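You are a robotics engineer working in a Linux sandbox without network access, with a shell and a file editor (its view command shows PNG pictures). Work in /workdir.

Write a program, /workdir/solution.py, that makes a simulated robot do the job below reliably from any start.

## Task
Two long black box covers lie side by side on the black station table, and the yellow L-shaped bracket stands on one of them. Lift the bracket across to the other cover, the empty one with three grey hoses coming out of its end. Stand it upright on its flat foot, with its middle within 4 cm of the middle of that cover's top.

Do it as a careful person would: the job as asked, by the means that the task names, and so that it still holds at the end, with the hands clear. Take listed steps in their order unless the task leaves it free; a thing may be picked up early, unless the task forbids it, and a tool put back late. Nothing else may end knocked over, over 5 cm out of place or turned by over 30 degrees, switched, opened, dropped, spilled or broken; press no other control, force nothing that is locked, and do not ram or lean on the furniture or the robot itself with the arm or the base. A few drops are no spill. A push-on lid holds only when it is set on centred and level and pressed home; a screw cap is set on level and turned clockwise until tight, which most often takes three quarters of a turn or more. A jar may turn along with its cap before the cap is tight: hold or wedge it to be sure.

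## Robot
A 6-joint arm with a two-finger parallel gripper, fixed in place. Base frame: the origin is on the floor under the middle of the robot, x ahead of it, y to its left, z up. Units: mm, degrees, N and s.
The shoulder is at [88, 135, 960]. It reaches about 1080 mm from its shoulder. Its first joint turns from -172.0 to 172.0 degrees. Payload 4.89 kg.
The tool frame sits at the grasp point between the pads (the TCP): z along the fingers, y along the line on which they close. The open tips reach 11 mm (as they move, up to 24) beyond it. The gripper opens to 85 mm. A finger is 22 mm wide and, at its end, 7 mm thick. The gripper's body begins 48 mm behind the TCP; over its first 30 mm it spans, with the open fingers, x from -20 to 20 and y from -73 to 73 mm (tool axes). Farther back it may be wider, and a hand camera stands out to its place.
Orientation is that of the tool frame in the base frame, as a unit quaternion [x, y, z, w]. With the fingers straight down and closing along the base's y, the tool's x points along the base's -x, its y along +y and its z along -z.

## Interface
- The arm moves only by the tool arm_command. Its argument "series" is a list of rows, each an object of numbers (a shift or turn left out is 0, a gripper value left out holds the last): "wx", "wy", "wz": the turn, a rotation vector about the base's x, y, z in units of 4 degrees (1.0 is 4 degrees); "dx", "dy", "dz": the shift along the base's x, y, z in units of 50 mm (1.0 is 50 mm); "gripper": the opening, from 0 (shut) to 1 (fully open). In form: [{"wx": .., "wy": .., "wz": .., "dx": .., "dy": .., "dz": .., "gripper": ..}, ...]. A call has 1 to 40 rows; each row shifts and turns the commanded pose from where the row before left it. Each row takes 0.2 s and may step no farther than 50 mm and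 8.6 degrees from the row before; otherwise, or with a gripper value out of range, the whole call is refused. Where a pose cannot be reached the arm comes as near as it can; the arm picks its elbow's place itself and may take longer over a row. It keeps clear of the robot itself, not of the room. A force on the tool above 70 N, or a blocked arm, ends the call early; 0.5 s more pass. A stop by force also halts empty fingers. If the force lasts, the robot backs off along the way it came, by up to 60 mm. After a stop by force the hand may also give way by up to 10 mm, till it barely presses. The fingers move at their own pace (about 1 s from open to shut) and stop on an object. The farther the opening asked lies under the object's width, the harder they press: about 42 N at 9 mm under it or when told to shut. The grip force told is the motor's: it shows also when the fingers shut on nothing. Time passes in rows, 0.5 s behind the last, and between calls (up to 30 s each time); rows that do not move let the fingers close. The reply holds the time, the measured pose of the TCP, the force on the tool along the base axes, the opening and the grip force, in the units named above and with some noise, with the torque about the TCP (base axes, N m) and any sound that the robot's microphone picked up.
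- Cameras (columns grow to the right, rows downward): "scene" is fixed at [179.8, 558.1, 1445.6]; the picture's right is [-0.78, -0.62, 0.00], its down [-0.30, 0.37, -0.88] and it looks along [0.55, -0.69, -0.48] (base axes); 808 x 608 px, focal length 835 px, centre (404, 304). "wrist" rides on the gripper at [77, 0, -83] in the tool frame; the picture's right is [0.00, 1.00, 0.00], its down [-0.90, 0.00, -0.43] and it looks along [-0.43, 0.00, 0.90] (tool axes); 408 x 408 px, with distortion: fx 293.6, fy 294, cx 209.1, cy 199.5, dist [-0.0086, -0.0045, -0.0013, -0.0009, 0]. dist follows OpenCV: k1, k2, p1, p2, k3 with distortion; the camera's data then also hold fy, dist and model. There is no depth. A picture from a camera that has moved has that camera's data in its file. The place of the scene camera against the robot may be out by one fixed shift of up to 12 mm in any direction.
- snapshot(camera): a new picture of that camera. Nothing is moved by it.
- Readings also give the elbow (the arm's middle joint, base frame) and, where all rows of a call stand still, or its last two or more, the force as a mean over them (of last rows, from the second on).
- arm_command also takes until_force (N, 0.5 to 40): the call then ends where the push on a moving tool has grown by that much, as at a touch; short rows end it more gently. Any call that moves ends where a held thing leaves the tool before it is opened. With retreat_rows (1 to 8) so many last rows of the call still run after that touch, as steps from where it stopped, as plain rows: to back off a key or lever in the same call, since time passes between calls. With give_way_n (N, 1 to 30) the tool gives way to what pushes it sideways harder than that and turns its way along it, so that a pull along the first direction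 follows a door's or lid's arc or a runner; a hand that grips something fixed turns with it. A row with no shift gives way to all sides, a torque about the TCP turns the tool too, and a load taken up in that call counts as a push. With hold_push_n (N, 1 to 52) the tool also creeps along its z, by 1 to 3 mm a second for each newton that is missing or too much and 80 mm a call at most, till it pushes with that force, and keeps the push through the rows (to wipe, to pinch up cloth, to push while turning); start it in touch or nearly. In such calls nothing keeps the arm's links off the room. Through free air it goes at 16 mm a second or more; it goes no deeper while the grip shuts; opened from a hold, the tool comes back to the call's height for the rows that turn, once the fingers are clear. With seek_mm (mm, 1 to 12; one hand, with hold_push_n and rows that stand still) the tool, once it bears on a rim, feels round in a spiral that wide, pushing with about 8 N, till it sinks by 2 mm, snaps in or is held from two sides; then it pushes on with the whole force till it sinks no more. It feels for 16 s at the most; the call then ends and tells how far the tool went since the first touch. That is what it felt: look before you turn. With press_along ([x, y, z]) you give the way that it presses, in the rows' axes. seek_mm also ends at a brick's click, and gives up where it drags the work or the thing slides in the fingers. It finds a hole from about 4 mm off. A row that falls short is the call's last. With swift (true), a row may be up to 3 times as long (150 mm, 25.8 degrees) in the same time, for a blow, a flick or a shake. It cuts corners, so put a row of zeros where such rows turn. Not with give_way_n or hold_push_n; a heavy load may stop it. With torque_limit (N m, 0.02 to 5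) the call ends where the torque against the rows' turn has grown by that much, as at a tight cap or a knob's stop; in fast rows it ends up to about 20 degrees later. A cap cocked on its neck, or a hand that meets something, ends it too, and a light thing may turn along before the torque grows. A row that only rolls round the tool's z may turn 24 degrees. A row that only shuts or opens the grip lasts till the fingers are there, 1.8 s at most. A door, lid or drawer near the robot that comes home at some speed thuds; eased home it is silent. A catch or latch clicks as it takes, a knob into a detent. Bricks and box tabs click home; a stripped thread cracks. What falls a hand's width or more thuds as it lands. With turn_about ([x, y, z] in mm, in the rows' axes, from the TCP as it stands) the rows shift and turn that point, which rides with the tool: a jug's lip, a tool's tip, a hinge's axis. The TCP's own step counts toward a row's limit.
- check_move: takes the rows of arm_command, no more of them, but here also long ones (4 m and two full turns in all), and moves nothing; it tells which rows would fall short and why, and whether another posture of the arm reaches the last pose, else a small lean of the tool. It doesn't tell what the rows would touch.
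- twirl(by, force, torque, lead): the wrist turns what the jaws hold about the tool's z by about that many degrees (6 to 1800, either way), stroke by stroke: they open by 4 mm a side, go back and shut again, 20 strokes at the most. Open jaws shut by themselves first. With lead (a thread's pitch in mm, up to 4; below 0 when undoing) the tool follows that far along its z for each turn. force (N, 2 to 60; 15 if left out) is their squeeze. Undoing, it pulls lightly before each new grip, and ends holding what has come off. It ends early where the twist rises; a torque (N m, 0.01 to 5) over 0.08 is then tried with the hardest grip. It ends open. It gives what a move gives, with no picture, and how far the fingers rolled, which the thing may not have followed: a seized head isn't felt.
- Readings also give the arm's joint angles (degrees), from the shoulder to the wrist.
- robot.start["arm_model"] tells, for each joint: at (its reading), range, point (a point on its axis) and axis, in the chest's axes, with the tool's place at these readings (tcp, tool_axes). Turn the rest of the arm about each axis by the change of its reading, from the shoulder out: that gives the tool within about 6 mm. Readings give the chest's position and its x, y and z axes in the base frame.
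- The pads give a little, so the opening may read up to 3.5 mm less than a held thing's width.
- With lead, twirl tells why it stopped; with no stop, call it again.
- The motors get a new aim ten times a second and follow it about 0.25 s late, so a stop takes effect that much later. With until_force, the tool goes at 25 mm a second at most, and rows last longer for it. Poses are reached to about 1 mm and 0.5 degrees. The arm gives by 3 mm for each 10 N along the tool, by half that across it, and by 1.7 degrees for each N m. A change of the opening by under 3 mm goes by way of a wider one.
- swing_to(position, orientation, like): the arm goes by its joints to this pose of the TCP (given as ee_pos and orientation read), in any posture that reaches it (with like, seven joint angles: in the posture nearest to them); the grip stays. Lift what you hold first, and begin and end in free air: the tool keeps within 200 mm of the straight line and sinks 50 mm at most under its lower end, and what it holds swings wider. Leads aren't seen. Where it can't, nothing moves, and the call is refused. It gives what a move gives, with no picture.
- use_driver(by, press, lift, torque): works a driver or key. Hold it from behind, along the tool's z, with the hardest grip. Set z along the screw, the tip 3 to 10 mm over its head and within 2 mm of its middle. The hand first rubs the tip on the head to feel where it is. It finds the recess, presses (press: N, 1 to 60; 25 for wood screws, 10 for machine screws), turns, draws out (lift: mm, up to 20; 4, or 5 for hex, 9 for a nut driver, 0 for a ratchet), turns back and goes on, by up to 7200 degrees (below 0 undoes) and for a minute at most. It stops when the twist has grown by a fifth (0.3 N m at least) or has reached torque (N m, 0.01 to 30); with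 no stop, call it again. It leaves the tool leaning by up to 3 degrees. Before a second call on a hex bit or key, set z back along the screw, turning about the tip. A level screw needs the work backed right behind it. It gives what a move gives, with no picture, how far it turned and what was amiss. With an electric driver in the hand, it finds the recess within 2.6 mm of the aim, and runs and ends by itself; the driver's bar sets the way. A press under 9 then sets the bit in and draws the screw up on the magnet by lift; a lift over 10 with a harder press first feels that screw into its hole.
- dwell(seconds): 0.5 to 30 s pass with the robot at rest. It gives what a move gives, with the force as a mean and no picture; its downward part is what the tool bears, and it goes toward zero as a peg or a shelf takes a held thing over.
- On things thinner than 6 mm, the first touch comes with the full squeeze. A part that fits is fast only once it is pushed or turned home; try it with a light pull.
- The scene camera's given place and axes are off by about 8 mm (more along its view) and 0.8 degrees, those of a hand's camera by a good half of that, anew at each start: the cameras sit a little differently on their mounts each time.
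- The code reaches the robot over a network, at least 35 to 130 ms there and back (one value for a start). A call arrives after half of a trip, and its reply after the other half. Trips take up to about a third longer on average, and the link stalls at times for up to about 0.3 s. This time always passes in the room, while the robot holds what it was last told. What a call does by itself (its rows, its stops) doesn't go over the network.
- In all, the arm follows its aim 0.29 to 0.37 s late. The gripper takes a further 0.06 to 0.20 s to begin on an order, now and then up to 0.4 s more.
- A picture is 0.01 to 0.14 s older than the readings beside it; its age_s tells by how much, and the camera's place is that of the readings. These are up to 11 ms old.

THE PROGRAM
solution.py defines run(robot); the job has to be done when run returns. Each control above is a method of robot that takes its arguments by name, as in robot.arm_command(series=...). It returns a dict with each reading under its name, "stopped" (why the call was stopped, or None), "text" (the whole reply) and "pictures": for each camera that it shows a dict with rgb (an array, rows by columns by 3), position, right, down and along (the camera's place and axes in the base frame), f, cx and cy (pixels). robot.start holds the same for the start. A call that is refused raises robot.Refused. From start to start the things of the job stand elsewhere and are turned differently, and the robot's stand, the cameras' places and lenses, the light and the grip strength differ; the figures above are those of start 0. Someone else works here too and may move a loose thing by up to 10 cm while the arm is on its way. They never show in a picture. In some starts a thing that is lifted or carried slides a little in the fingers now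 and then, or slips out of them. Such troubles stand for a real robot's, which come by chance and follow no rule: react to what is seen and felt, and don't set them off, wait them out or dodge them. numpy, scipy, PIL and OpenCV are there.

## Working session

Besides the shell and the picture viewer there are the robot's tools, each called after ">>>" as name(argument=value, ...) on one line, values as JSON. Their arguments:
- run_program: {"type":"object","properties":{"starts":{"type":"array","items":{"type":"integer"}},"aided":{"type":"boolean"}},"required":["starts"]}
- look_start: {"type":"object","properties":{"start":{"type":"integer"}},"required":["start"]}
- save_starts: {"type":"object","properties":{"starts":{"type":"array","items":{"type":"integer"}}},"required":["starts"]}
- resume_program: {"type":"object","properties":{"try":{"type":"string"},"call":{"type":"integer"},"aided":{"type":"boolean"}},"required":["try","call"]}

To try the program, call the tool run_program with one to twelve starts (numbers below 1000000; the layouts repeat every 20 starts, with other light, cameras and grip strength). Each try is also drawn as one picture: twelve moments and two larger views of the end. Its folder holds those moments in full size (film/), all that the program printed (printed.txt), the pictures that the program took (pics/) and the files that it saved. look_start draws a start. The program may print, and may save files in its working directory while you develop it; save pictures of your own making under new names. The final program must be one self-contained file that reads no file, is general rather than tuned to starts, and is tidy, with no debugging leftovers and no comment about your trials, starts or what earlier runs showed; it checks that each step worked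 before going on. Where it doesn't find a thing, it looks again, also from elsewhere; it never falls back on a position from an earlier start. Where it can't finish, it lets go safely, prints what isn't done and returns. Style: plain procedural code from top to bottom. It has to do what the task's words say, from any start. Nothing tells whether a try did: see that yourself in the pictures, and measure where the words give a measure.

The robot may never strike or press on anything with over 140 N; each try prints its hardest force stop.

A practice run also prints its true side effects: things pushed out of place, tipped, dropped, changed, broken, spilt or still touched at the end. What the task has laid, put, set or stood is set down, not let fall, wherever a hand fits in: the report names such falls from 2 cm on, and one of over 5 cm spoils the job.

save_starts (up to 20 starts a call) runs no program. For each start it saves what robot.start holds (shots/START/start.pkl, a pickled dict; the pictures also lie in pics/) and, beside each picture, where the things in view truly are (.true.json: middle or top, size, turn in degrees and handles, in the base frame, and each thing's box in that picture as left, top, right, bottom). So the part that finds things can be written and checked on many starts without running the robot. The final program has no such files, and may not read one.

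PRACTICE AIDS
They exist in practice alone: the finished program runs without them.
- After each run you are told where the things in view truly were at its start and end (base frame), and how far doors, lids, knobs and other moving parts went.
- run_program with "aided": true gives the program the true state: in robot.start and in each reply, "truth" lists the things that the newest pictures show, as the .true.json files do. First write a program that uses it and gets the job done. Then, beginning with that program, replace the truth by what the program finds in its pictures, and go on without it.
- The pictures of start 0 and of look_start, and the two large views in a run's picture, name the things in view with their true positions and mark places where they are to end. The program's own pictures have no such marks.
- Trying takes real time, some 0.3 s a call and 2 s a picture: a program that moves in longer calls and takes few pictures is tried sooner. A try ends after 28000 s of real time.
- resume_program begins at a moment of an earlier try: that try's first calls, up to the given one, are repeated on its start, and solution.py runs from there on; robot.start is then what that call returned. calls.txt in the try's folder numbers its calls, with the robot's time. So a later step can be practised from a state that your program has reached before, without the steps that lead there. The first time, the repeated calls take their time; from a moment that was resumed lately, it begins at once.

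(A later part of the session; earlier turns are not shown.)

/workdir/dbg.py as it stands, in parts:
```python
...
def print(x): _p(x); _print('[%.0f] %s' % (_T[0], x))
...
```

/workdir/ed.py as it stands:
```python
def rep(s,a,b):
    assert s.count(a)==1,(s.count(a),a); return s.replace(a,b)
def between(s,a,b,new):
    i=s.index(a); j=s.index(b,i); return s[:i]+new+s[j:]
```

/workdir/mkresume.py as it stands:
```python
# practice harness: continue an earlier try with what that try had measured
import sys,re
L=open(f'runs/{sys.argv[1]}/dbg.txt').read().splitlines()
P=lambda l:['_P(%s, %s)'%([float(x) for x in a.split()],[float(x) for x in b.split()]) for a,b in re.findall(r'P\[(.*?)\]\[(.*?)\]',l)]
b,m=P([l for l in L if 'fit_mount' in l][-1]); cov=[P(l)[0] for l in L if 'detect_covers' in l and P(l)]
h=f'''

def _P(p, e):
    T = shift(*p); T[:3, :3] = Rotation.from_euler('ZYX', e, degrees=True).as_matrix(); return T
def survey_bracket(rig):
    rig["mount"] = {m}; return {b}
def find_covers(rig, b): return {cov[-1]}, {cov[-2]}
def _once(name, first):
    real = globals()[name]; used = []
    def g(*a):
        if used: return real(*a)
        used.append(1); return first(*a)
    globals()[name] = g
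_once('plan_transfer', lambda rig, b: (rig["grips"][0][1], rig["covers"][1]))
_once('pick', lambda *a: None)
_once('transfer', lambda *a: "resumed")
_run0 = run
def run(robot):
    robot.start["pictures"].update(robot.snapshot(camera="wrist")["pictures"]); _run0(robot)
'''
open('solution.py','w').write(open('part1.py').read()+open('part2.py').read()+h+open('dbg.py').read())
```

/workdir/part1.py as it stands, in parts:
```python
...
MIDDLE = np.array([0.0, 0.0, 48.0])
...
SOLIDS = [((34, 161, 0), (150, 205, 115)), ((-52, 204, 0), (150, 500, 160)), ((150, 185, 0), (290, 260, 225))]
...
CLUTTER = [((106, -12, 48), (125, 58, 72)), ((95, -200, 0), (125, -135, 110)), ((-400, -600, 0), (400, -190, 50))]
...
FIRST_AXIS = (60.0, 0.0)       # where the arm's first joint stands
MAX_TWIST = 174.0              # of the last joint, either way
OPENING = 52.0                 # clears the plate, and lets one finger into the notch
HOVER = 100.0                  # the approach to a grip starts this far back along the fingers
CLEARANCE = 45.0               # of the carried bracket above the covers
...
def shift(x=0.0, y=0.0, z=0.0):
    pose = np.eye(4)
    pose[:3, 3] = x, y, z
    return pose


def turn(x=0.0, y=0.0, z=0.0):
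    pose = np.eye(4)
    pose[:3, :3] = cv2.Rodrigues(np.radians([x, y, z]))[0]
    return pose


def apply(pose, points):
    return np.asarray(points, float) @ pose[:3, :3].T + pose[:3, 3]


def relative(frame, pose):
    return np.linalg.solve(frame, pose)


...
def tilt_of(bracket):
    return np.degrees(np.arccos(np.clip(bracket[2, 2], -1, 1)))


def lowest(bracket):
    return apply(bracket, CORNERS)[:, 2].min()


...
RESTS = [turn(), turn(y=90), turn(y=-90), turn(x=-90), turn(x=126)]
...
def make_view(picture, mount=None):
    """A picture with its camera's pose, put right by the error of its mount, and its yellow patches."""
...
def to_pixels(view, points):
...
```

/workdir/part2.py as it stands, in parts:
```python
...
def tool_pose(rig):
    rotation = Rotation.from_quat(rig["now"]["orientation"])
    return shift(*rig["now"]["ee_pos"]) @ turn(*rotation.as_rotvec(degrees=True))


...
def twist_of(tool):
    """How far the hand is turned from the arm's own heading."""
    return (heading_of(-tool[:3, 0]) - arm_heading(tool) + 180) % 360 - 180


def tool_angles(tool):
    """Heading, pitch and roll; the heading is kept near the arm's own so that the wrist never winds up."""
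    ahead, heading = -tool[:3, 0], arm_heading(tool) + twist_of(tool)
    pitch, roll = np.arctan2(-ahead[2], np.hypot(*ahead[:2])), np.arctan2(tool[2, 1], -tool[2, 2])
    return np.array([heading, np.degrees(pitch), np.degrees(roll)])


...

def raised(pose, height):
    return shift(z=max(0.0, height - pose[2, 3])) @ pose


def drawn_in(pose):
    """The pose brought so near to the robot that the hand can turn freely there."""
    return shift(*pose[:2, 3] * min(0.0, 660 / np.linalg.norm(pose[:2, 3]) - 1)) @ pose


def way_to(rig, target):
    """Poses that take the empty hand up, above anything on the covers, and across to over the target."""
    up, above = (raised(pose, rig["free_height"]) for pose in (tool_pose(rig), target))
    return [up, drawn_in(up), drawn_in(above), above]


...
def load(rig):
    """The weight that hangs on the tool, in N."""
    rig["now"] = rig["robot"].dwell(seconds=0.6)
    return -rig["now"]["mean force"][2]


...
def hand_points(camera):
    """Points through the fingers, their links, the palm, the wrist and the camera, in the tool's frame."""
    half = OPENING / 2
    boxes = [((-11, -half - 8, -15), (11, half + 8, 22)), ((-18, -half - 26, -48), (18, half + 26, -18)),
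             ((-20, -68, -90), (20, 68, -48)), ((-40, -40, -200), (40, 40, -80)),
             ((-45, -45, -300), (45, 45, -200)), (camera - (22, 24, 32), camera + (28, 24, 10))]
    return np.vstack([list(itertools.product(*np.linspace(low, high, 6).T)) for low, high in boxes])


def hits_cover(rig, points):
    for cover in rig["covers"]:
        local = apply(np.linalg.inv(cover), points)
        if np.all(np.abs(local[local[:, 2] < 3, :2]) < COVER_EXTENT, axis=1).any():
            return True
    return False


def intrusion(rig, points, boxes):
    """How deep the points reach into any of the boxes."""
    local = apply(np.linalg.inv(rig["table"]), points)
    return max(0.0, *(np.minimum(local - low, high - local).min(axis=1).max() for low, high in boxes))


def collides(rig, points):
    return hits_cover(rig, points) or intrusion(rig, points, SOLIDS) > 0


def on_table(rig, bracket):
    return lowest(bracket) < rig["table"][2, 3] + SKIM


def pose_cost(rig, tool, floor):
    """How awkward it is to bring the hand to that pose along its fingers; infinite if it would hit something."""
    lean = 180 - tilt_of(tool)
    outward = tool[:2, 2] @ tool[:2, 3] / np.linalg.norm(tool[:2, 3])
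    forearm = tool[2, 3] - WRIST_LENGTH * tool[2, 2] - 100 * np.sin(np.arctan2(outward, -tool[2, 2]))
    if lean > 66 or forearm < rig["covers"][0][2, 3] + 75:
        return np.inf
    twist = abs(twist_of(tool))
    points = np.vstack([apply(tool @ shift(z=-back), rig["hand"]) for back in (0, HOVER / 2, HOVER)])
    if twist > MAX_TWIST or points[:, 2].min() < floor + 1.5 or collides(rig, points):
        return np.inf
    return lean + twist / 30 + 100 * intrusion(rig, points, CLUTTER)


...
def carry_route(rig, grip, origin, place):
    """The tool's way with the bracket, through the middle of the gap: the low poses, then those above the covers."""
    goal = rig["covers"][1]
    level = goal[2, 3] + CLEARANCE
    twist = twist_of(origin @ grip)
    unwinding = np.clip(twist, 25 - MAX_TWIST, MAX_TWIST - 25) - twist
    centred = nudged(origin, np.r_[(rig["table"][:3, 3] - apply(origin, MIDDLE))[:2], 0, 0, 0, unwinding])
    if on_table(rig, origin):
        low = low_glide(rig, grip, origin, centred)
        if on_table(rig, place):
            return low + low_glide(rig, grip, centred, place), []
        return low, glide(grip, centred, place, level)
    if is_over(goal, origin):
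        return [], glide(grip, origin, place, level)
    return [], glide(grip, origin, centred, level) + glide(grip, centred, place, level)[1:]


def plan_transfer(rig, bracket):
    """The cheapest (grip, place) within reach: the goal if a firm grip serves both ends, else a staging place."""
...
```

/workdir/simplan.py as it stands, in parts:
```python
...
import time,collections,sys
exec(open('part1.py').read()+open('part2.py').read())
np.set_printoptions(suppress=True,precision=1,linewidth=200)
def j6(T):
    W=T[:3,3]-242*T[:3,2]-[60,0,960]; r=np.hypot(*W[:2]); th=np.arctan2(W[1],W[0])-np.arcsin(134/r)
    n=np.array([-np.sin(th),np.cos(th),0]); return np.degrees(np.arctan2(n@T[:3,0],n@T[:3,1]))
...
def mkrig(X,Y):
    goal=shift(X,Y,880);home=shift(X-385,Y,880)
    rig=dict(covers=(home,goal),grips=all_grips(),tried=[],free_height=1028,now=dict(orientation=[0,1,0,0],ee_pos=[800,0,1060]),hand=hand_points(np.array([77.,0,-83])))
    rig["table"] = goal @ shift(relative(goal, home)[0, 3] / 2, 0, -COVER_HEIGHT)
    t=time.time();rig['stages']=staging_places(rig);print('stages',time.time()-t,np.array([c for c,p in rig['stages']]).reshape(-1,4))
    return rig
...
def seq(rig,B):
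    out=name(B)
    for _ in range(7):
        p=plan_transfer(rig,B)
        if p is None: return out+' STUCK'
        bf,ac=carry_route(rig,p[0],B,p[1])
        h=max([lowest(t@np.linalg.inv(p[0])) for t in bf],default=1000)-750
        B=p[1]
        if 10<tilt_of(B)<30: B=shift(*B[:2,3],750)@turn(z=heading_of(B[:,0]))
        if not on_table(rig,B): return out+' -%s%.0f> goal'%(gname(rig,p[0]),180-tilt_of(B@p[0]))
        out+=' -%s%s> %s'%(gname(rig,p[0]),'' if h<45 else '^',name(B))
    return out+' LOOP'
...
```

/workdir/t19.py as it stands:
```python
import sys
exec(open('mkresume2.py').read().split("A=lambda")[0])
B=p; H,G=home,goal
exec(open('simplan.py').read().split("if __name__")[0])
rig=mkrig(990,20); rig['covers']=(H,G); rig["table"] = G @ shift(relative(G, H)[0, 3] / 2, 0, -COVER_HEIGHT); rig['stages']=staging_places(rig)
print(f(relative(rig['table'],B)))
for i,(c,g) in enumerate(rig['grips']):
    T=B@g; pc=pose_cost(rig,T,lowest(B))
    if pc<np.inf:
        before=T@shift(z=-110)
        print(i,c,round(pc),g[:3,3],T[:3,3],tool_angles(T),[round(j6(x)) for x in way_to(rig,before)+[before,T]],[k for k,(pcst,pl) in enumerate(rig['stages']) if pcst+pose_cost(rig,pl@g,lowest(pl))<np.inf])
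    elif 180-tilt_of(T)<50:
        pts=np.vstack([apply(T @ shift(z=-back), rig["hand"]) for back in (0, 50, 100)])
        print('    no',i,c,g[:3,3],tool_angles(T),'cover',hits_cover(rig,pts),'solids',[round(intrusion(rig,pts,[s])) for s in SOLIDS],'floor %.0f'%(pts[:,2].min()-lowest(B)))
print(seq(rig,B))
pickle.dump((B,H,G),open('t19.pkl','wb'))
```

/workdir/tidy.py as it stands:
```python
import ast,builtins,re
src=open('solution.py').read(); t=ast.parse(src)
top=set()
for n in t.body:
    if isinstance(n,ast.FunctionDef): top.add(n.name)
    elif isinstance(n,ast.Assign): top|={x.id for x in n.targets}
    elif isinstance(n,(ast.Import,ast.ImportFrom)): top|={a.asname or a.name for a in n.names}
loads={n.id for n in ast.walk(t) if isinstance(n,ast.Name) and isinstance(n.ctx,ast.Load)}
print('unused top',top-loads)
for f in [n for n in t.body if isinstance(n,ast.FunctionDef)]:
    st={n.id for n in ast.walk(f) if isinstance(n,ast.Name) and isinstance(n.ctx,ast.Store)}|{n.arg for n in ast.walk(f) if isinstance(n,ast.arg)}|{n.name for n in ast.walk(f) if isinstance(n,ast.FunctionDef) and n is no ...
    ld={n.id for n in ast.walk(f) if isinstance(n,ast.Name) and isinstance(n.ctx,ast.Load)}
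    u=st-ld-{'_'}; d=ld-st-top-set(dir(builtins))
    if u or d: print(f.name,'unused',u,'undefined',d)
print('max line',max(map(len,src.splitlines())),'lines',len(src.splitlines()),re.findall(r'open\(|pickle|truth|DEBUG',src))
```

```bash
cd /workdir && cat > t23.py <<'E'
exec(open('simplan.py').read().split("if __name__")[0])
import io,contextlib
with contextlib.redirect_stdout(io.StringIO()): rigs=[mkrig(X,Y) for X,Y in ((990,20),(990,-30),(1040,20),(940,-30))]
for (k,yaw,x,y,_),r in eval(sys.argv[1]):
    rig=rigs[r]
    A=turn(z=yaw)@RESTS[k]@shift(*-MIDDLE); B=rig['table']@shift(x,y,-lowest(A))@A
    s=seq(rig,B); print('=====',k,yaw,x,y,s)
    if 'STUCK' not in s: continue
    for i,(c,g) in enumerate(rig['grips']):
        T=B@g; pc=pose_cost(rig,T,lowest(B))
        if pc<np.inf:
            before=T@shift(z=-110)
            print(i,c,round(pc),g[:3,3],tool_angles(T),[round(j6(x)) for x in way_to(rig,before)[2:]+[before,T]],[k for k,(pcst,pl) in enumerate(rig['stages']) if pcst+pose_cost(rig,pl@g,lowest(pl))<np.inf])
        elif 180-tilt_of(T)<66:
            pts=np.vstack([apply(T @ shift(z=-back), rig["hand"]) for back in (0, 50, 100)])
            parts=[(j,'c' if hits_cover(rig,P) else round(intrusion(rig,P,SOLIDS))) for j in range(6) for P in [pts.reshape(3,6,-1,3)[:,j].reshape(-1,3)] if collides(rig,P)]
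            if len(parts)<2 and pts[:,2].min()-lowest(B)>0: print('    no',i,c,g[:3,3],tool_angles(T),parts,'tw %.0f'%twist_of(T))
E
python t23.py "[((3, 82, 11, -1, 54), 2),((3, 271, -54, 109, 16), 2),((4, 107, 46, 87, 0), 2),((4, 251, 1, -48, 42), 3),((4, 269, -35, 97, 20), 2)]"
python - <<'E'
import os,sys; os.chdir('/workdir')
exec(open('simplan.py').read().split("if __name__")[0])
rig=mkrig(990,-30)
for yaw,x,y in ((90,0,0),(270,0,0),(180,0,0),(0,0,0),(150,20,60),(30,-20,60),(220,0,40)):
    A=turn(z=yaw)@RESTS[3]@shift(*-MIDDLE); B=rig['table']@shift(x,y,-lowest(A))@A
    print(yaw,x,y,seq(rig,B))
    for _ in range(5):
        g,P=plan_transfer(rig,B); print('    ',g[:3,3],tool_angles(B@g),'->',tool_angles(P@g),relative(rig['table'],P@shift(*MIDDLE))[:3,3]); B=P
        if not on_table(rig,B): break
E
```

```text
===== 3 82 11 -1 B STUCK
    no 2 20 [-0. -7.  5.] [82. -0.  0.] [(2, 'c')] tw 90
    no 3 20 [-0. -7.  5.] [-98.   0.   0.] [(2, 'c')] tw -90
    no 6 20 [-0.3 -7.   5. ] [ 82. -15.   0.] [(2, 'c')] tw 95
    no 7 20 [-0.3 -7.   5. ] [-98.  15.   0.] [(2, 'c')] tw -85
    no 10 20 [ 0.3 -7.   5. ] [82. 15.  0.] [(2, 'c')] tw 86
    no 11 20 [ 0.3 -7.   5. ] [-98. -15.  -0.] [(2, 'c')] tw -94
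    no 14 20 [-0.4 -6.9  5. ] [ 82. -25.   0.] [(2, 'c')] tw 97
    no 15 20 [-0.4 -6.9  5. ] [-98.  25.   0.] [(2, 'c')] tw -83
    no 18 20 [ 0.4 -6.9  5. ] [82. 25.  0.] [(2, 'c')] tw 83
    no 19 20 [ 0.4 -6.9  5. ] [-98. -25.  -0.] [(2, 'c')] tw -97
    no 22 20 [ -3.5 -11.    5. ] [ 82. -35.  -0.] [(2, 'c')] tw 100
    no 23 20 [ -3.5 -11.    5. ] [-98.  35.   0.] [(2, 'c')] tw -80
    no 26 20 [  3.5 -11.    5. ] [82. 35.  0.] [(2, 'c')] tw 81
    no 30 20 [-10.7 -16.7   5. ] [ 82. -45.   0.] [(2, 'c')] tw 103
    no 31 20 [-10.7 -16.7   5. ] [-98.  45.   0.] [(2, 'c')] tw -77
    no 38 20 [-13.7 -13.9   5. ] [ 82. -60.   0.] [] tw 106
    no 39 20 [-13.7 -13.9   5. ] [-98.  60.   0.] [] tw -74
    no 92 150 [-28.  -8.   5.] [82. -0.  0.] [(2, 'c')] tw 92
    no 93 150 [-28.  -8.   5.] [-98.   0.   0.] [(2, 'c')] tw -88
    no 94 150 [-28.  -8.   5.] [ 82. -15.   0.] [(2, 'c')] tw 97
    no 95 150 [-28.  -8.   5.] [-98.  15.   0.] [(2, 'c')] tw -83
    no 96 150 [28. -8.  5.] [82. -0.  0.] [(2, 'c')] tw 88
    no 97 150 [28. -8.  5.] [-98.   0.   0.] [(2, 'c')] tw -92
    no 98 150 [28. -8.  5.] [82. 15.  0.] [(2, 'c')] tw 84
    no 99 150 [28. -8.  5.] [-98. -15.  -0.] [(2, 'c')] tw -96
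100 300 15 [31. 14. 79.] [-8. 15. -0.] [-1, 2, 2, 2] [12, 13, 14, 15]
    no 101 300 [31. 14. 79.] [172. -15.   0.] [(5, 'c')] tw 178
    no 102 300 [31. 16. 83.] [-8. -0. -0.] [(5, 'c')] tw -2
    no 103 300 [31. 16. 83.] [172.   0.   0.] [] tw 178
    no 104 300 [31. 14. 85.] [ -8. -15.  -0.] [(5, 'c')] tw -2
    no 105 300 [31. 14. 85.] [172.  15.   0.] [] tw 178
    no 107 300 [31. 14. 86.] [172.  30.   0.] [(3, 'c')] tw 178
126 300 15 [-31.  14.  79.] [-8. 15. -0.] [-5, -2, -2, -2] [12, 13, 14, 15]
    no 127 300 [-31.  14.  79.] [-188.  -15.    0.] [] tw -178
    no 128 300 [-31.  16.  83.] [-8. -0. -0.] [(5, 'c')] tw 3
    no 129 300 [-31.  16.  83.] [-188.    0.    0.] [] tw -177
    no 130 300 [-31.  14.  85.] [ -8. -15.  -0.] [(5, 'c')] tw 3
    no 131 300 [-31.  14.  85.] [-188.   15.    0.] [] tw -177
===== 3 271 -54 109 B STUCK
    no 100 300 [31. 14. 79.] [-179.   15.   -0.] [] tw -176
    no 101 300 [31. 14. 79.] [  1. -15.   0.] [(5, 'c')] tw 4
    no 102 300 [31. 16. 83.] [-179.   -0.   -0.] [] tw -176
    no 103 300 [31. 16. 83.] [1. 0. 0.] [(5, 'c')] tw 4
    no 104 300 [31. 14. 85.] [-179.  -15.   -0.] [(5, 'c')] tw -177
105 300 15 [31. 14. 85.] [ 1. 15.  0.] [-6, -3, -3, -3] [12, 13, 14, 15]
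    no 106 300 [31. 14. 86.] [-179.  -30.   -0.] [(5, 'c')] tw -177
107 300 30 [31. 14. 86.] [ 1. 30.  0.] [-5, -3, -3, -3] [12, 14]
    no 109 300 [31. 14. 86.] [ 1. 45.  0.] [(3, 'c')] tw 3
    no 126 300 [-31.  14.  79.] [181.  15.  -0.] [(2, 5)] tw 179
===== 4 107 46 87 T STUCK
===== 4 251 1 -48 T STUCK
    no 122 300 [31. 40. 77.] [-199.   -0.    0.] [] tw -179
    no 123 300 [31. 40. 77.] [-19.   0.  -0.] [(5, 'c')] tw 1
    no 124 300 [31. 45. 76.] [-199.  -15.    0.] [] tw -179
    no 125 300 [31. 45. 76.] [-19.  15.  -0.] [(5, 'c')] tw 1
    no 146 300 [-31.  40.  76.] [161.  21.   0.] [(3, 'c')] tw 175
    no 148 300 [-31.  40.  77.] [161.  -0.   0.] [] tw 176
    no 149 300 [-31.  40.  77.] [-19.   0.  -0.] [(5, 'c')] tw -4
    no 150 300 [-31.  45.  76.] [161. -15.   0.] [] tw 176
    no 151 300 [-31.  45.  76.] [-19.  15.  -0.] [(5, 'c')] tw -4
===== 4 269 -35 97 T STUCK
    no 122 300 [31. 40. 77.] [-181.   -0.    0.] [(3, 'c')] tw -177
    no 124 300 [31. 45. 76.] [-181.  -15.    0.] [] tw -177
    no 125 300 [31. 45. 76.] [-1. 15. -0.] [(5, 'c')] tw 3
    no 148 300 [-31.  40.  77.] [179.  -0.   0.] [(3, 'c')] tw 178
    no 150 300 [-31.  45.  76.] [179. -15.   0.] [] tw 178
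    no 151 300 [-31.  45.  76.] [-1. 15. -0.] [(5, 'c')] tw -2
stages 0.8505306243896484 [[ 602.9  300.   603.1  300. ]
 [ 998.8  696.8  999.8  695.9]
 [ 998.8  695.   998.   696.8]
 [1599.8 1434.7 1598.8 1434.7]
 [2234.3 3137.1 2235.6 3142.3]
 [1248.4 1845.6 1247.6 1845.7]]
90 0 0 B -f> E -p60> goal
     [ 10.7 -16.7   5. ] [90. 45.  0.] -> [ 90. -45.   0.] [ 0.  0. 50.]
     [17.  31.  61.8] [-180.   30.    0.] -> [ -0. -60.  -0.] [192.5   0.  178. ]
270 0 0 B -f> E -p> E -p35> goal
     [ 10.7 -16.7   5. ] [ 90. -45.  -0.] -> [90. 45.  0.] [ 0.  0. 50.]
     [ 5. 31. 52.] [-0.  0.  0.] -> [-90.   0.   0.] [ 0.  0. 50.]
     [ 9.8 31.  66. ] [-90.  55.   0.] -> [  0. -35.  -0.] [192.5   0.  178. ]
180 0 0 B -r> U -p15> goal
     [31. 14. 86.] [-90.  45.   0.] -> [ 90. -45.  -0.] [ 0.  0. 48.]
     [-1.  31.  55.6] [-180.   15.    0.] -> [-180.   15.    0.] [192.5   0.  178. ]
0 0 0 B -r> U -p15> goal
     [31. 14. 86.] [90. 30.  0.] -> [ 90. -60.  -0.] [ 0.  0. 48.]
     [-1.  31.  55.6] [-180.   15.    0.] -> [-180.   15.    0.] [192.5   0.  178. ]
150 20 60 B -r^> U -p15> goal
     [-31.  14.  86.] [ 60. -30.  -0.] -> [-90.  60.   0.] [ 0.  0. 48.]
     [-1.  31.  55.6] [-180.   15.    0.] -> [-180.   15.    0.] [192.5   0.  178. ]
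30 -20 60 B -f> B -f> E -p60> goal
     [-0. -7.  5.] [30. -0.  0.] -> [90. -0.  0.] [ 0.  0. 41.]
     [ 10.7 -16.7   5. ] [90. 45.  0.] -> [ 90. -45.   0.] [ 0.  0. 50.]
     [17.  31.  61.8] [-180.   30.    0.] -> [ -0. -60.  -0.] [192.5   0.  178. ]
220 0 40 B -f> B -f> E -p> E -p35> goal
     [-0. -7.  5.] [-140.   -0.    0.] -> [-90.  -0.   0.] [ 0.  0. 41.]
     [ 10.7 -16.7   5. ] [ 90. -45.  -0.] -> [90. 45.  0.] [ 0.  0. 50.]
     [ 5. 31. 52.] [-0.  0.  0.] -> [-90.   0.   0.] [ 0.  0. 50.]
     [ 9.8 31.  66. ] [-90.  55.   0.] -> [  0. -35.  -0.] [192.5   0.  178. ]
```

```bash
cd /workdir && python - <<'E'
from ed import *
s=open('part1.py').read()
s=rep(s,"MAX_TWIST = 174.0              # of the last joint, either way\n","MAX_TWIST = 174.0              # of the last joint, either way\nEASY_TWIST = 155.0             # leaves that joint room to follow the arm\n")
open('part1.py','w').write(s)
s=open('part2.py').read()
s=rep(s,"np.clip(twist, 25 - MAX_TWIST, MAX_TWIST - 25)","np.clip(twist, -EASY_TWIST, EASY_TWIST)")
s=rep(s,"return lean + twist / 30 + 100 * intrusion(rig, points, CLUTTER)","return lean + twist / 30 + 100 * (max(0.0, twist - EASY_TWIST) + intrusion(rig, points, CLUTTER))")
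s=between(s,"def raised(","def drawn_in(",'''def raised(pose, height):
    """The pose brought up to that height; if its fingers lean toward the robot also inward, to stay in reach."""
    outward = pose[:2, 3] / np.linalg.norm(pose[:2, 3])
    slant = 1.5 * min(0.0, pose[:2, 2] @ outward) * outward
    return shift(*np.append(slant, 1) * max(0.0, height - pose[2, 3])) @ pose


''')
open('part2.py','w').write(s)
E
python t19.py 027_start8015 51 54 | grep -v "    no" | cut -c1-200; time OMP_NUM_THREADS=1 python t24.py 400;  python simplan.py 30 | cut -c1-120 | head -50
```

```text
0.9907861916030416 mid[637.  139.3 929.4][-80.3   0.   -0. ] low 881.4 [ 3.3  3.9 -4.5]
[989.9 -30.7 881.4] [604.9 -34.7 881.4]
51 0.99 mid[737.4  51.8 787.8][-101.4   -0.4  -89.2] low 745.9
54 0.98 mid[735.5  49.9 792.5][-101.3   -0.3  -89.6] low 750.9
stages 0.8213300704956055 [[ 602.9  300.   603.1  300. ]
 [ 998.9  696.6  999.6  695.9]
 [ 999.5  695.9  999.   696.5]
 [1778.5 1434.8 1599.5 1435.4]
 [2234.5 3137.3 2235.5 4432.6]
 [1248.4 1845.4 1247.8 1845.4]]
mid[-62.   80.6  41.1][-101.3   -0.3  -89.6] low -0.5
107 300 30 [31. 14. 86.] [766.7  12.  778.9] [-11.5  29.6  -0.3] [-10, -13, -1, 0, 1, 1] [0, 12, 14]
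126 300 1805 [-31.  14.  79.] [772.   74.2 778.5] [168.7  15.4   0.3] [-10, -13, -174, -173, -173, -173] [12, 13, 14, 15]
128 300 1851 [-31.  16.  83.] [776.   73.4 776.6] [168.7   0.4   0.3] [-10, -13, -175, -173, -173, -173] [12, 14]
B -r> U -p> U -p15> goal
6 of 400 mean steps 2.75 high 48
((1, 359, -45, 120, 25), 1, 'E STUCK')
((2, 5, 18, 109, 49), 1, 'E STUCK')
((4, 107, 46, 87, 0), 2, 'T STUCK')
((4, 251, 1, -48, 42), 3, 'T STUCK')
((4, 265, -53, 118, 0), 3, 'T STUCK')
((4, 269, -35, 97, 20), 2, 'T STUCK')
stages 0.7991371154785156 [[ 602.9  300.   603.1  300. ]
 [ 998.9  696.6  999.6  696. ]
 [ 999.4  695.9  999.   696.5]
 [1778.4 1434.8 1599.5 1435.4]
 [2234.6 3137.4 2235.5 4515.3]
 [1248.4 1845.4 1247.8 1845.4]]
2 B -f> B -f> E -p> E -p60> goal
1 B -f> B -f> E -p> E -p> U -p25> goal
1 B -f> E -p> E -p> U -p25> goal
1 B -r> U -p> U -p25> goal
2 E -f> E -p60> goal
3 E -f> E -p> U -p25> goal
2 E -p60> goal
1 E -p> E -p60> goal
4 E -p> E -p> U -p25> goal
1 E -p> U -p25> goal
4 T -r> T -r> U -p> U -p25> goal
3 T -r> U -p> U -p25> goal
2 U -p25> goal
3 U -p> U -p25> goal
2 goal B -f^> E -p> E -p60> goal
2 goal B -f^> E -p> E -p> U -p25> goal
3 goal B -r^> U -p> U -p25> goal
1 goal B STUCK
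2 goal E -e^> E -p60> goal
1 goal E -e^> E -p> E -p60> goal
2 goal E -e^> E -p> E -p> U -p25> goal
1 goal E -e^> E -p> U -p25> goal
2 goal E -f^> E -p> E -p60> goal
2 goal E -f^> E -p> E -p> U -p25> goal
1 goal E -p^> E -p> U -p25> goal
5 goal E -p^> U -p25> goal
8 goal T STUCK
3 goal U -p25> goal
1 goal U -p35> goal
1 goal U -p45> goal
1 goal U -p60> goal
2 goal U -r^> U -p> U -p25> goal
2 home B -f^> E -p> E -p60> goal
1 home B -f^> E -p> E -p> U -p25> goal
5 home B -r^> U -p> U -p25> goal
2 home E -p45> goal
3 home E -p60> goal
2 home E -p^> E -p60> goal
3 home E -p^> E -p> U -p25> goal
6 home E -p^> U -p25> goal
8 home T -r^> T -r> U -p> U -p25> goal
8 home U -p25> goal
[]
stages 0.8874690532684326 [[ 602.9  300.   603.1  300. ]
real	2m10.029s
user	4m11.096s
sys	0m0.124s
```

```bash
cd /workdir && sed -i "s/'' if h<45 else '^'/'' if h<45 else '^%.0f'%min(h,999)/" simplan.py && cat >> t24.py <<'E'
    import re
    print(sorted(collections.Counter(m for s in R for m in re.findall(r'\w -\w\^\d+> \w',s)).items()))
E
OMP_NUM_THREADS=1 python t24.py 200
```

```text
2 of 200 mean steps 2.83 high 25
((4, 107, 46, 87, 0), 2, 'T STUCK')
((4, 265, -53, 118, 0), 3, 'T STUCK')
[('B -f^60> E', 9), ('B -f^80> E', 1), ('B -r^60> U', 4), ('B -r^80> U', 5), ('T -r^60> T', 5), ('T -r^60> U', 1)]
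```

```bash
cd /workdir && python mkresume2.py 027_start8015
```

```text
0.9907861916030416 mid[637.  139.3 929.4][-80.3   0.   -0. ] low 881.4 [ 3.3  3.9 -4.5]
[989.9 -30.7 881.4] [604.9 -34.7 881.4]
```

>>> resume_program(try="027_start8015", call=33)

```text
start 8015: the program ran to its end; ended at 277 s after 126 calls; force stops 0; side effects: none; picture: runs/028_start8015/film.png
truly, at the start (base frame, mm): yellow bracket middle [638.0, 140.0, 928.0], turned -79.0 degrees; right black cover top [990.0, -30.0, 880.0], turned 0.0 degrees; brass spigot middle [475.0, -410.0, 783.0], turned 0.0 degrees; brass spigot middle [403.0, -410.0, 783.0], turned 0.0 degrees; parts pallet middle [475.0, -378.0, 765.0], turned 0.0 degrees; steel spigot middle [331.0, -410.0, 783.0], turned 0.0 degrees; steel spigot middle [475.0, -478.0, 783.0], turned 0.0 degrees; steel spigot middle [403.0, -478.0, 783.0], turned 0.0 degrees
truly, at the end (base frame, mm): yellow bracket middle [991.0, -31.0, 928.0], turned -1.0 degrees; right black cover top [990.0, -30.0, 880.0], turned 0.0 degrees; top chuck jaw middle [880.0, 151.0, 849.0], slid to 0.0 (shut 0.0, open 12.0); left chuck jaw middle [854.0, 151.0, 804.0], slid to 0.0 (shut 0.0, open 12.0); right chuck jaw middle [907.0, 151.0, 804.0], slid to 0.0 (shut 0.0, open 12.0)
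truly, parts that move: top chuck jaw slides from 0 (shut) to 12 (open) mm: 0 at the start, 0 to 0 on the way, 0 at the end; left chuck jaw slides from 0 (shut) to 12 (open) mm: 0 at the start, 0 to 0 on the way, 0 at the end; right chuck jaw slides from 0 (shut) to 12 (open) mm: 0 at the start, 0 to 0 on the way, 0 at the end
[0] Looking again: resumed.
[97] Looking again: the fingers do not bear the bracket after the lift.
solution.py:981: UserWarning: Gimbal lock detected. Setting third angle to zero since it is not possible to uniquely determine all angles.
  r = f(*a, **k); _p('  [%.1f] %s -> %s' % (_T[0], n, _f(r))); return r
[277] Done: the bracket stands 1 mm from the middle of the other cover.
```

View /workdir/runs/028_start8015/film.png

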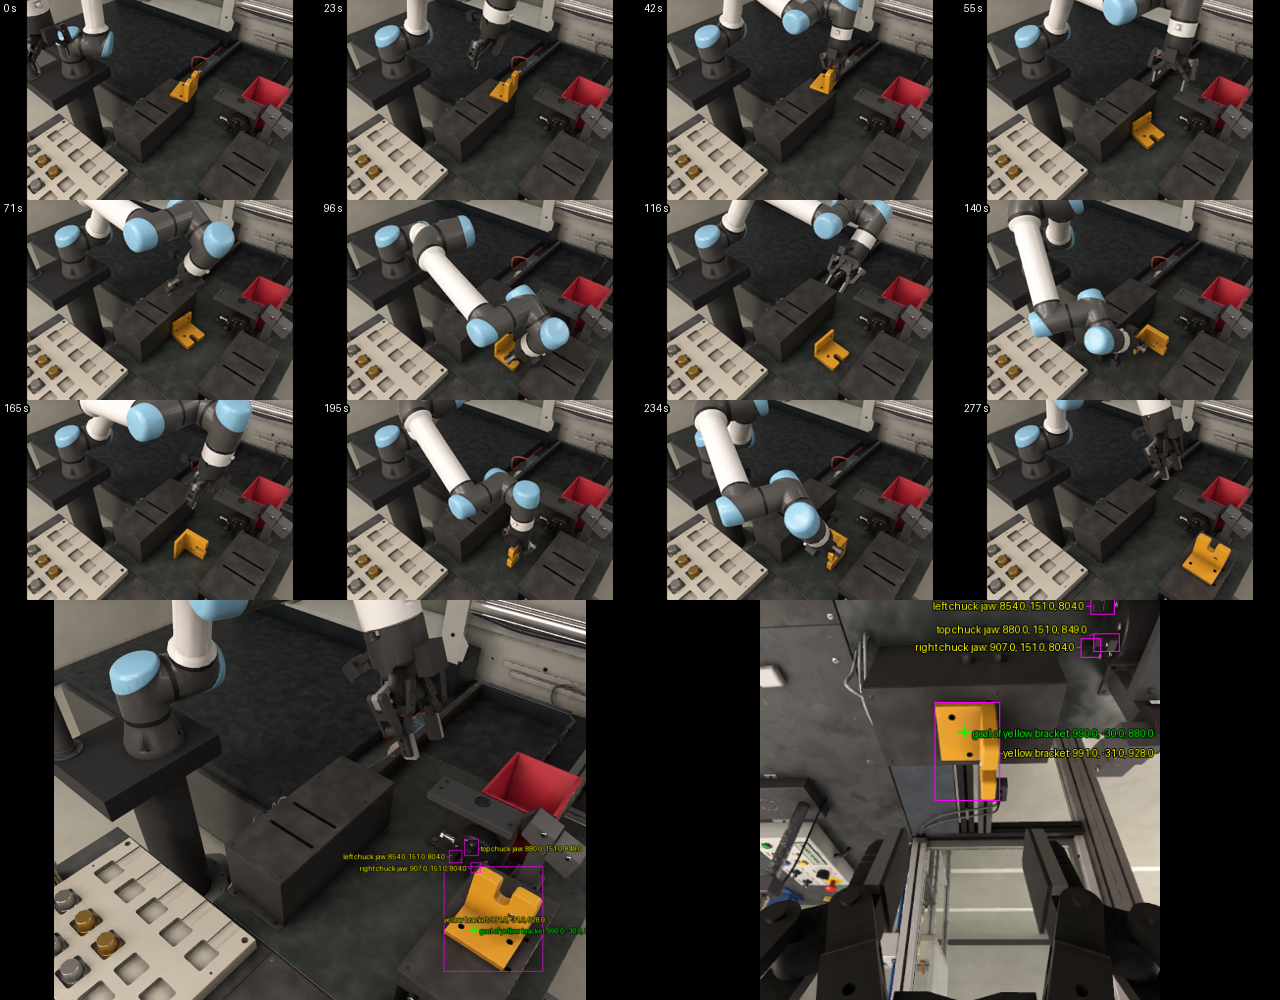

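```bash
cd /workdir && cat part1.py part2.py > solution.py; python tidy.py; grep -E "plan_transfer|locate_bracket|transfer|pick|leant|stopp|load|detect_grip" runs/028_start8015/dbg.txt | cut -c1-200 | head -90
```

```text
unused top {'run'}
max line 119 lines 943 []
  [0.0] plan_transfer -> (P[ 0. 31. 51.][180.   0. 180.], P[989.9 -30.7 881.4][0. 0. 0.])
  [0.0] pick -> None
  [0.0] transfer -> resumed
  [64.3] locate_bracket -> P[690.4  61.2 787.6][-101.3   -0.5  -89.3]
  [64.3] plan_transfer -> (P[31. 14. 86.][-90.  60. 180.], P[797.4 -30.7 751.4][0. 0. 0.])
  [89.4] pick -> None
  [95.7] #24 arm_command stopped in row 28: the force on the tool changed by as much as was asked; the commanded po [825.7, -60.0, 819.5] w=29.3 F=[-27.3, 5.6, 5.1] {}
  [96.8] load -> -0.78
  [96.8] transfer -> the fingers do not bear the bracket after the lift
  [107.7] locate_bracket -> P[753.6 -15.9 794.2][-95.5  -0.5 -90. ]
  [107.7] plan_transfer -> (P[-10.7 -16.7   5. ][-45.  -0. -90.], P[749.4 -30.7 801.4][ 0. 90.  0.])
  [132.3] pick -> None
  [141.0] load -> 6.18
  [141.0] detect_grip -> P[ -8.3 -19.1   7.6][-45.3  -1.4 -89.9]
  [145.4] #49 arm_command stopped in row 7: the force on the tool changed by as much as was asked; the commanded pos [757.0, -49.7, 810.5] w=11.5 F=[1.1, -0.8, -3.4] {}
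  [146.5] load -> 3.89
  [149.0] load -> -0.24
  [149.0] transfer -> None
  [150.2] load -> -0.48
  [165.4] locate_bracket -> P[750.  -30.2 802.2][-147.1   88.6 -147.2]
  [165.4] plan_transfer -> (P[-5. 31. 52.][ 0. 90.  0.], P[797.4  17.3 801.4][-90.  90.   0.])
  [187.5] pick -> None
  [195.8] load -> 6.57
  [195.8] detect_grip -> P[-3.1 30.3 50.6][-143.7   88.8 -143.9]
  [199.6] #79 arm_command stopped in row 7: the force on the tool changed by as much as was asked; the commanded pos [827.9, -32.8, 805.5] w=21.2 F=[0.0, 0.5, -4.6] {}
  [200.7] load -> 5.66
  [203.2] load -> 0.20
  [203.2] transfer -> None
  [204.4] load -> 0.04
  [219.0] locate_bracket -> P[795.9  17.7 802.4][-97.3  89.3  -6.5]
  [219.0] plan_transfer -> (P[-17.   31.   61.8][180.  60. 180.], P[989.9 -30.7 881.4][0. 0. 0.])
  [243.1] pick -> None
  [246.4] load -> 6.27
  [250.3] load -> 6.27
  [250.3] detect_grip -> P[-18.5  30.2  59.3][-177.1   60.8 -177.6]
  [256.8] detect_grip -> P[-18.7  30.6  59.7][-177.5   61.  -177.4]
  [261.7] #115 arm_command stopped in row 7: the force on the tool changed by as much as was asked; the commanded pos [971.4, 0.1, 942.6] w=20.2 F=[0.2, -0.3, -2.7] {}
  [262.8] load -> 3.12
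  [265.4] load -> -0.08
  [265.4] transfer -> None
  [266.5] load -> -0.27
  [271.2] locate_bracket -> P[990.8 -29.9 880.5][-1.3  0.2  1.1]
```

```bash
cd /workdir && cat > t25.py <<'E'
import pickle,glob
exec(open('simplan.py').read().split("if __name__")[0])
L=pickle.load(open('runs/028_start8015/log.pkl','rb'))
r=[x[2] for x in L if isinstance(x[2],dict) and abs(x[2].get('ee_pos',[0])[0]-825.7)<.2][0]
rig=mkrig(990,-30); rig['now']=r; T=tool_pose(rig); print(tool_angles(T),r['wrist_force'],r['ft_torque'],r['text'][:900])
P=apply(T,rig['hand']).reshape(6,-1,3)
for j in range(6):
    Q=apply(np.linalg.inv(rig['covers'][1]),P[j]); d=np.hypot(np.maximum(-72-Q[:,0],0),np.maximum(Q[:,2],0)); print(j,d.min().round(1),Q[d.argmin()],rig['hand'].reshape(6,-1,3)[j][d.argmin()])
F=np.array(r['wrist_force']);M=np.array(r['ft_torque'])*1000; p=np.cross(F,M)/F.dot(F); print('line',T[:3,3]+p,F/np.linalg.norm(F))
im=cv2.imread(glob.glob('runs/028_start8015/film/*_96s.png')[0]); cv2.imwrite('z.png',cv2.resize(im[250:,300:],None,fx=2,fy=2))
E
python t25.py
```

```text
stages 0.8830339908599854 [[ 602.9  300.   603.1  300. ]
 [ 998.8  696.8  999.8  695.9]
 [ 998.8  695.   998.   696.8]
 [1599.8 1434.7 1598.8 1434.7]
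 [2234.3 3137.1 2235.6 4022.9]
 [1248.4 1845.6 1247.6 1845.7]]
[-10.9  27.3  -0.3] [-27.3, 5.6, 5.1] [-0.35, -2.01, 0.59] time: 95.7
ee_pos: [825.7, -60.0, 819.5]
orientation: [0.092, 0.967, 0.02, -0.235]
wrist_force: [-27.3, 5.6, 5.1]
ft_torque: [-0.35, -2.01, 0.59]
gripper_width: 29.3
grasp_force: 0.2
joint angles: [-14.0, 66.4, 0.0, 30.7, 69.9, 91.7, -2.7]
elbow: [438.4, -87.2, 1129.3]
joints allow a turn about the tool's z of: [170.0, -170.0]
chest position: [1.0, -0.3, 960.0]
chest axes: [[1.0, 0.0, -0.001], [0.0, 1.0, 0.0001], [0.001, -0.0001, 1.0]]
stopped in row 28: the force on the tool changed by as much as was asked; the commanded pose now lies on the row's line, as far along as the tool got
0 69.6 [-141.6    0.3  -52.4] [-11.  34. -15.]
1 45.2 [-117.2   14.1  -26.3] [-18.  52. -48.]
2 23.7 [-93.5  26.   10. ] [-20.  68. -90.]
3 13.7 [-75.   -6.   13.4] [ -40.   40. -104.]
4 96.4 [-26.4  -9.8  96.4] [ -45.   45. -200.]
5 105.1 [-167.3   -4.5   44.4] [ 55.   24.  -89.8]
line [842.6 -42.2 890.3] [-1.   0.2  0.2]
```

View /workdir/z.png

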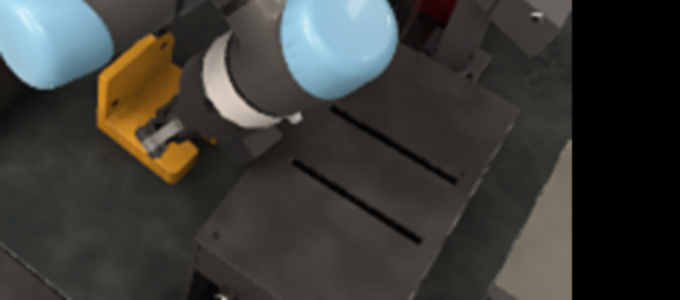

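```bash
cd /workdir && cat > t26.py <<'E'
import pickle,glob
exec(open('simplan.py').read().split("if __name__")[0])
ims=[]
for fn in sorted(glob.glob('shots/*/start.pkl'))[:40]:
    s=pickle.load(open(fn,'rb')); T=tool_pose({'now':s}); v=make_view(s['pictures']['scene'])
    c=to_pixels(v,apply(T,(0,0,-100)))
    d=T[:3,:3].T@(v['camera'][:3,3]-apply(T,(0,0,-100))); dist=np.linalg.norm(d); d/=dist
    if not(60<c[0]<750 and 40<c[1]<560): continue
    K=1.7*dist/v['f']
    im=cv2.resize(v['rgb'][:,:,::-1].copy(),None,fx=K,fy=K,interpolation=cv2.INTER_CUBIC); im=(255*(im/255)**0.55).astype(np.uint8)
    H=hand_points(np.array([77.,0,-83])).reshape(-1,216,3)
    for P,col in zip(H,[(0,0,255),(0,255,0),(255,0,0),(255,0,255),(0,255,255),(255,255,0),(0,128,255)]):
        C=np.array(list(itertools.product(*zip(P.min(0),P.max(0)))),float)
        for i,j in itertools.combinations(range(8),2):
            if np.count_nonzero(C[i]!=C[j])==1:
                Q=(to_pixels(v,apply(T,[C[i],C[j]]))+.5)*K; cv2.polylines(im,[Q.astype(np.int32)],False,col,1,cv2.LINE_AA)
    ims.append((abs(d[0]),fn,d,cv2.getRectSubPix(im,(460,460),tuple((c+.5)*K))))
ims.sort(key=lambda t:t[0]); print(len(ims)); ims=ims[:3]+ims[-3:]
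for t in ims: print(t[1],t[2])
cv2.imwrite('z.png',np.vstack([np.hstack([t[3] for t in ims[j:j+3]]) for j in (0,3)]))
E
python t26.py
```

```text
9
shots/14/start.pkl [-0.4  0.7 -0.6]
shots/17/start.pkl [-0.4  0.7 -0.6]
shots/19/start.pkl [-0.5 -0.7 -0.5]
shots/12/start.pkl [-0.8  0.5 -0.4]
shots/15/start.pkl [-0.8 -0.2 -0.5]
shots/2/start.pkl [-0.9 -0.1 -0.5]
```

View /workdir/z.png

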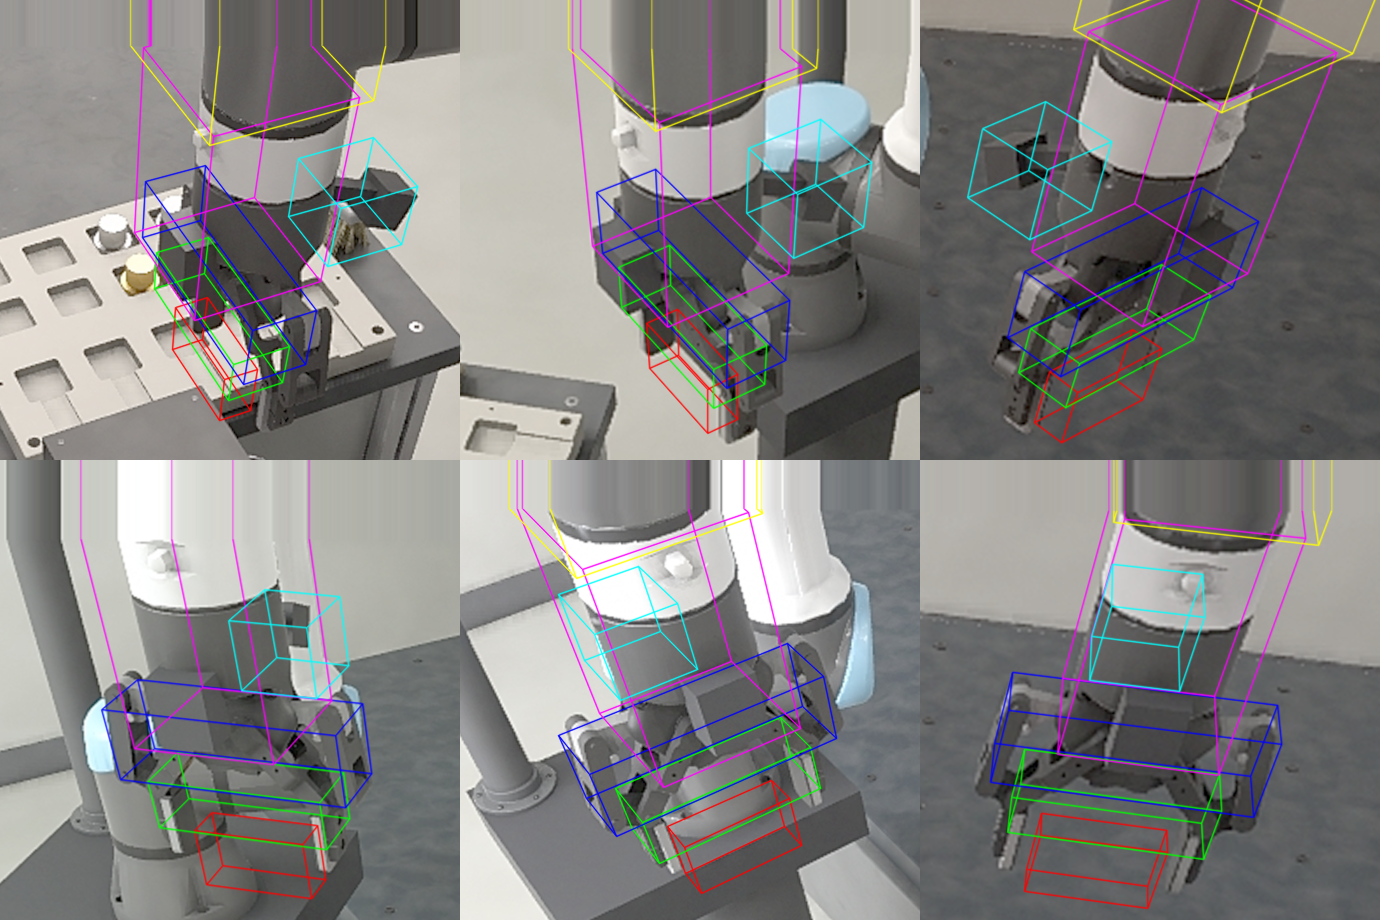

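```bash
cd /workdir && python - <<'E'
from ed import *
s=open('part2.py').read()
s=rep(s,'''"""Points through the fingers, their links, the palm, the wrist and the camera, in the tool's frame."""''','''"""Points, in the tool's frame, through the fingers, their links, palm, wrist, the block on its back and camera."""''')
s=rep(s,"""((-40, -40, -200), (40, 40, -80)),
             ((-45, -45, -300), (45, 45, -200)), (camera""","""((-40, -40, -200), (40, 40, -80)), ((-45, -45, -300), (45, 45, -200)),
             ((-60, -22, -170), (-40, 22, -85)), (camera""")
open('part2.py','w').write(s)
E
python t19.py 027_start8015 51 54 | grep -v "    no" | cut -c1-200 | tail -5; OMP_NUM_THREADS=1 python t24.py 400;  python simplan.py 1 | grep -E "home U|STUCK|stages|^ \["; cat part1.py part2.py > solution.py; python tidy.py
```

```text
 [1248.4 1845.4 1247.8 2150.6]]
mid[-62.   80.6  41.1][-101.3   -0.3  -89.6] low -0.5
107 300 30 [31. 14. 86.] [766.7  12.  778.9] [-11.5  29.6  -0.3] [-10, -13, -1, 0, 1, 1] [0, 12, 14]
128 300 1851 [-31.  16.  83.] [776.   73.4 776.6] [168.7   0.4   0.3] [-10, -13, -175, -173, -173, -173] [12, 14]
B -r^81> U -p> U -p15> goal
7 of 400 mean steps 2.86 high 44
((1, 359, -45, 120, 25), 1, 'E STUCK')
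((2, 5, 18, 109, 49), 1, 'E STUCK')
((4, 87, 42, 4, 12), 2, 'T STUCK')
((4, 107, 46, 87, 0), 2, 'T STUCK')
((4, 251, 1, -48, 42), 3, 'T STUCK')
((4, 265, -53, 118, 0), 3, 'T STUCK')
((4, 269, -35, 97, 20), 2, 'T STUCK')
[('B -f^60> E', 11), ('B -f^80> E', 2), ('B -r^60> B', 1), ('B -r^60> U', 12), ('B -r^80> B', 2), ('B -r^80> U', 7), ('E -e^60> E', 1), ('T -r^60> T', 3), ('T -r^60> U', 5)]
stages 0.841087818145752 [[ 602.9  300.   603.1  300. ]
 [ 998.9  696.6  999.6  696. ]
 [ 999.4  695.9  999.   696.5]
 [1778.4 1434.8 1777.7 1435.4]
 [2234.6 3137.4 2235.5 4515.3]
 [1248.4 1845.4 1247.8 2150.7]]
1 goal B STUCK
8 goal T STUCK
8 home U -p25> goal
stages 1.0815253257751465 [[ 602.9  300.   603.1  300. ]
 [ 998.8  696.8  999.8  695.9]
 [ 998.8  695.   998.1  696.7]
 [1599.8 1434.7 1598.8 1434.7]
 [2234.4 3137.2 2235.6 4132.5]
 [1248.4 1845.6 1247.6 2150.7]]
1 goal B STUCK
8 goal T STUCK
8 home U -p25> goal
stages 0.936967134475708 [[ 602.9  300.   603.1  300. ]
 [ 998.8  696.8  999.8  695.9]
 [ 998.8  695.   998.   696.8]
 [1599.8 1434.7 1598.8 1434.7]
 [2234.3 3137.1 2235.6 4022.9]
 [1248.4 1845.6 1247.6 2150.7]]
8 goal T STUCK
8 home U -p15> goal
unused top {'run'}
max line 119 lines 943 []
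```

```bash
cd /workdir && python mkresume2.py 027_start8015
```

```text
0.9907861916030416 mid[637.  139.3 929.4][-80.3   0.   -0. ] low 881.4 [ 3.3  3.9 -4.5]
[989.9 -30.7 881.4] [604.9 -34.7 881.4]
```

>>> resume_program(try="027_start8015", call=33)

```text
start 8015: the program ran to its end; ended at 219 s after 94 calls; force stops 0; side effects: none; picture: runs/029_start8015/film.png
truly, at the start (base frame, mm): yellow bracket middle [638.0, 140.0, 928.0], turned -79.0 degrees; right black cover top [990.0, -30.0, 880.0], turned 0.0 degrees; brass spigot middle [475.0, -410.0, 783.0], turned 0.0 degrees; brass spigot middle [403.0, -410.0, 783.0], turned 0.0 degrees; parts pallet middle [475.0, -378.0, 765.0], turned 0.0 degrees; steel spigot middle [331.0, -410.0, 783.0], turned 0.0 degrees; steel spigot middle [475.0, -478.0, 783.0], turned 0.0 degrees; steel spigot middle [403.0, -478.0, 783.0], turned 0.0 degrees
truly, at the end (base frame, mm): yellow bracket middle [992.0, -32.0, 928.0], turned 1.0 degrees; right black cover top [990.0, -30.0, 880.0], turned 0.0 degrees; top chuck jaw middle [880.0, 151.0, 849.0], slid to 0.0 (shut 0.0, open 12.0); left chuck jaw middle [854.0, 151.0, 804.0], slid to 0.0 (shut 0.0, open 12.0); right chuck jaw middle [907.0, 151.0, 804.0], slid to 0.0 (shut 0.0, open 12.0)
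truly, parts that move: top chuck jaw slides from 0 (shut) to 12 (open) mm: 0 at the start, 0 to 0 on the way, 0 at the end; left chuck jaw slides from 0 (shut) to 12 (open) mm: 0 at the start, 0 to 0 on the way, 0 at the end; right chuck jaw slides from 0 (shut) to 12 (open) mm: 0 at the start, 0 to 0 on the way, 0 at the end
[0] Looking again: resumed.
[105] Looking again: the fingers do not bear the bracket after the lift.
[149] Looking again: the fingers do not bear the bracket after the lift.
[219] Done: the bracket stands 1 mm from the middle of the other cover.
```

```bash
cd /workdir && cat part1.py part2.py > solution.py; grep -E "plan_transfer|locate_bracket|transfer|pick|leant|stopp|detect_grip" runs/029_start8015/dbg.txt | cut -c1-200 | head -60
```

```text
  [0.0] plan_transfer -> (P[ 0. 31. 51.][180.   0. 180.], P[989.9 -30.7 881.4][0. 0. 0.])
  [0.0] pick -> None
  [0.0] transfer -> resumed
  [64.4] locate_bracket -> P[690.4  61.4 787.8][-101.3   -0.6  -89.4]
  [64.4] plan_transfer -> (P[31. 14. 86.][-90.  60. 180.], P[797.4 -30.7 751.4][0. 0. 0.])
  [89.5] pick -> None
  [103.7] #25 arm_command stopped in row 24: the held thing left the tool; the commanded pose is now the measured on [840.0, -22.3, 914.2] w=0.0 F=[-0.3, -0.3, -0.4] {}
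  [104.9] transfer -> the fingers do not bear the bracket after the lift
  [117.2] locate_bracket -> P[829.   42.4 753.8][-45.4   0.   -0. ]
  [117.2] plan_transfer -> (P[ 0. 31. 51.][180.   0. 180.], P[797.4 -30.7 751.4][-90.   0.   0.])
  [139.9] pick -> None
  [149.0] transfer -> the fingers do not bear the bracket after the lift
  [163.6] locate_bracket -> P[795.1 -29.6 755. ][-90.6  -0.   -0.1]
  [163.6] plan_transfer -> (P[-1.  31.  55.6][180.  15. 180.], P[989.9 -30.7 881.4][0. 0. 0.])
  [187.3] pick -> None
  [194.5] detect_grip -> P[-1.2 30.7 59.2][-178.7   15.3  179.9]
  [199.2] detect_grip -> P[ 1.9 30.9 66.2][-179.    13.6 -179.6]
  [203.6] #83 arm_command stopped in row 7: the force on the tool changed by as much as was asked; the commanded pos [992.3, -0.2, 948.5] w=19.8 F=[-0.9, 0.0, -4.2] {}
  [207.3] transfer -> None
  [213.6] locate_bracket -> P[990.4 -31.6 881.2][-0.1 -0.   0.1]
```

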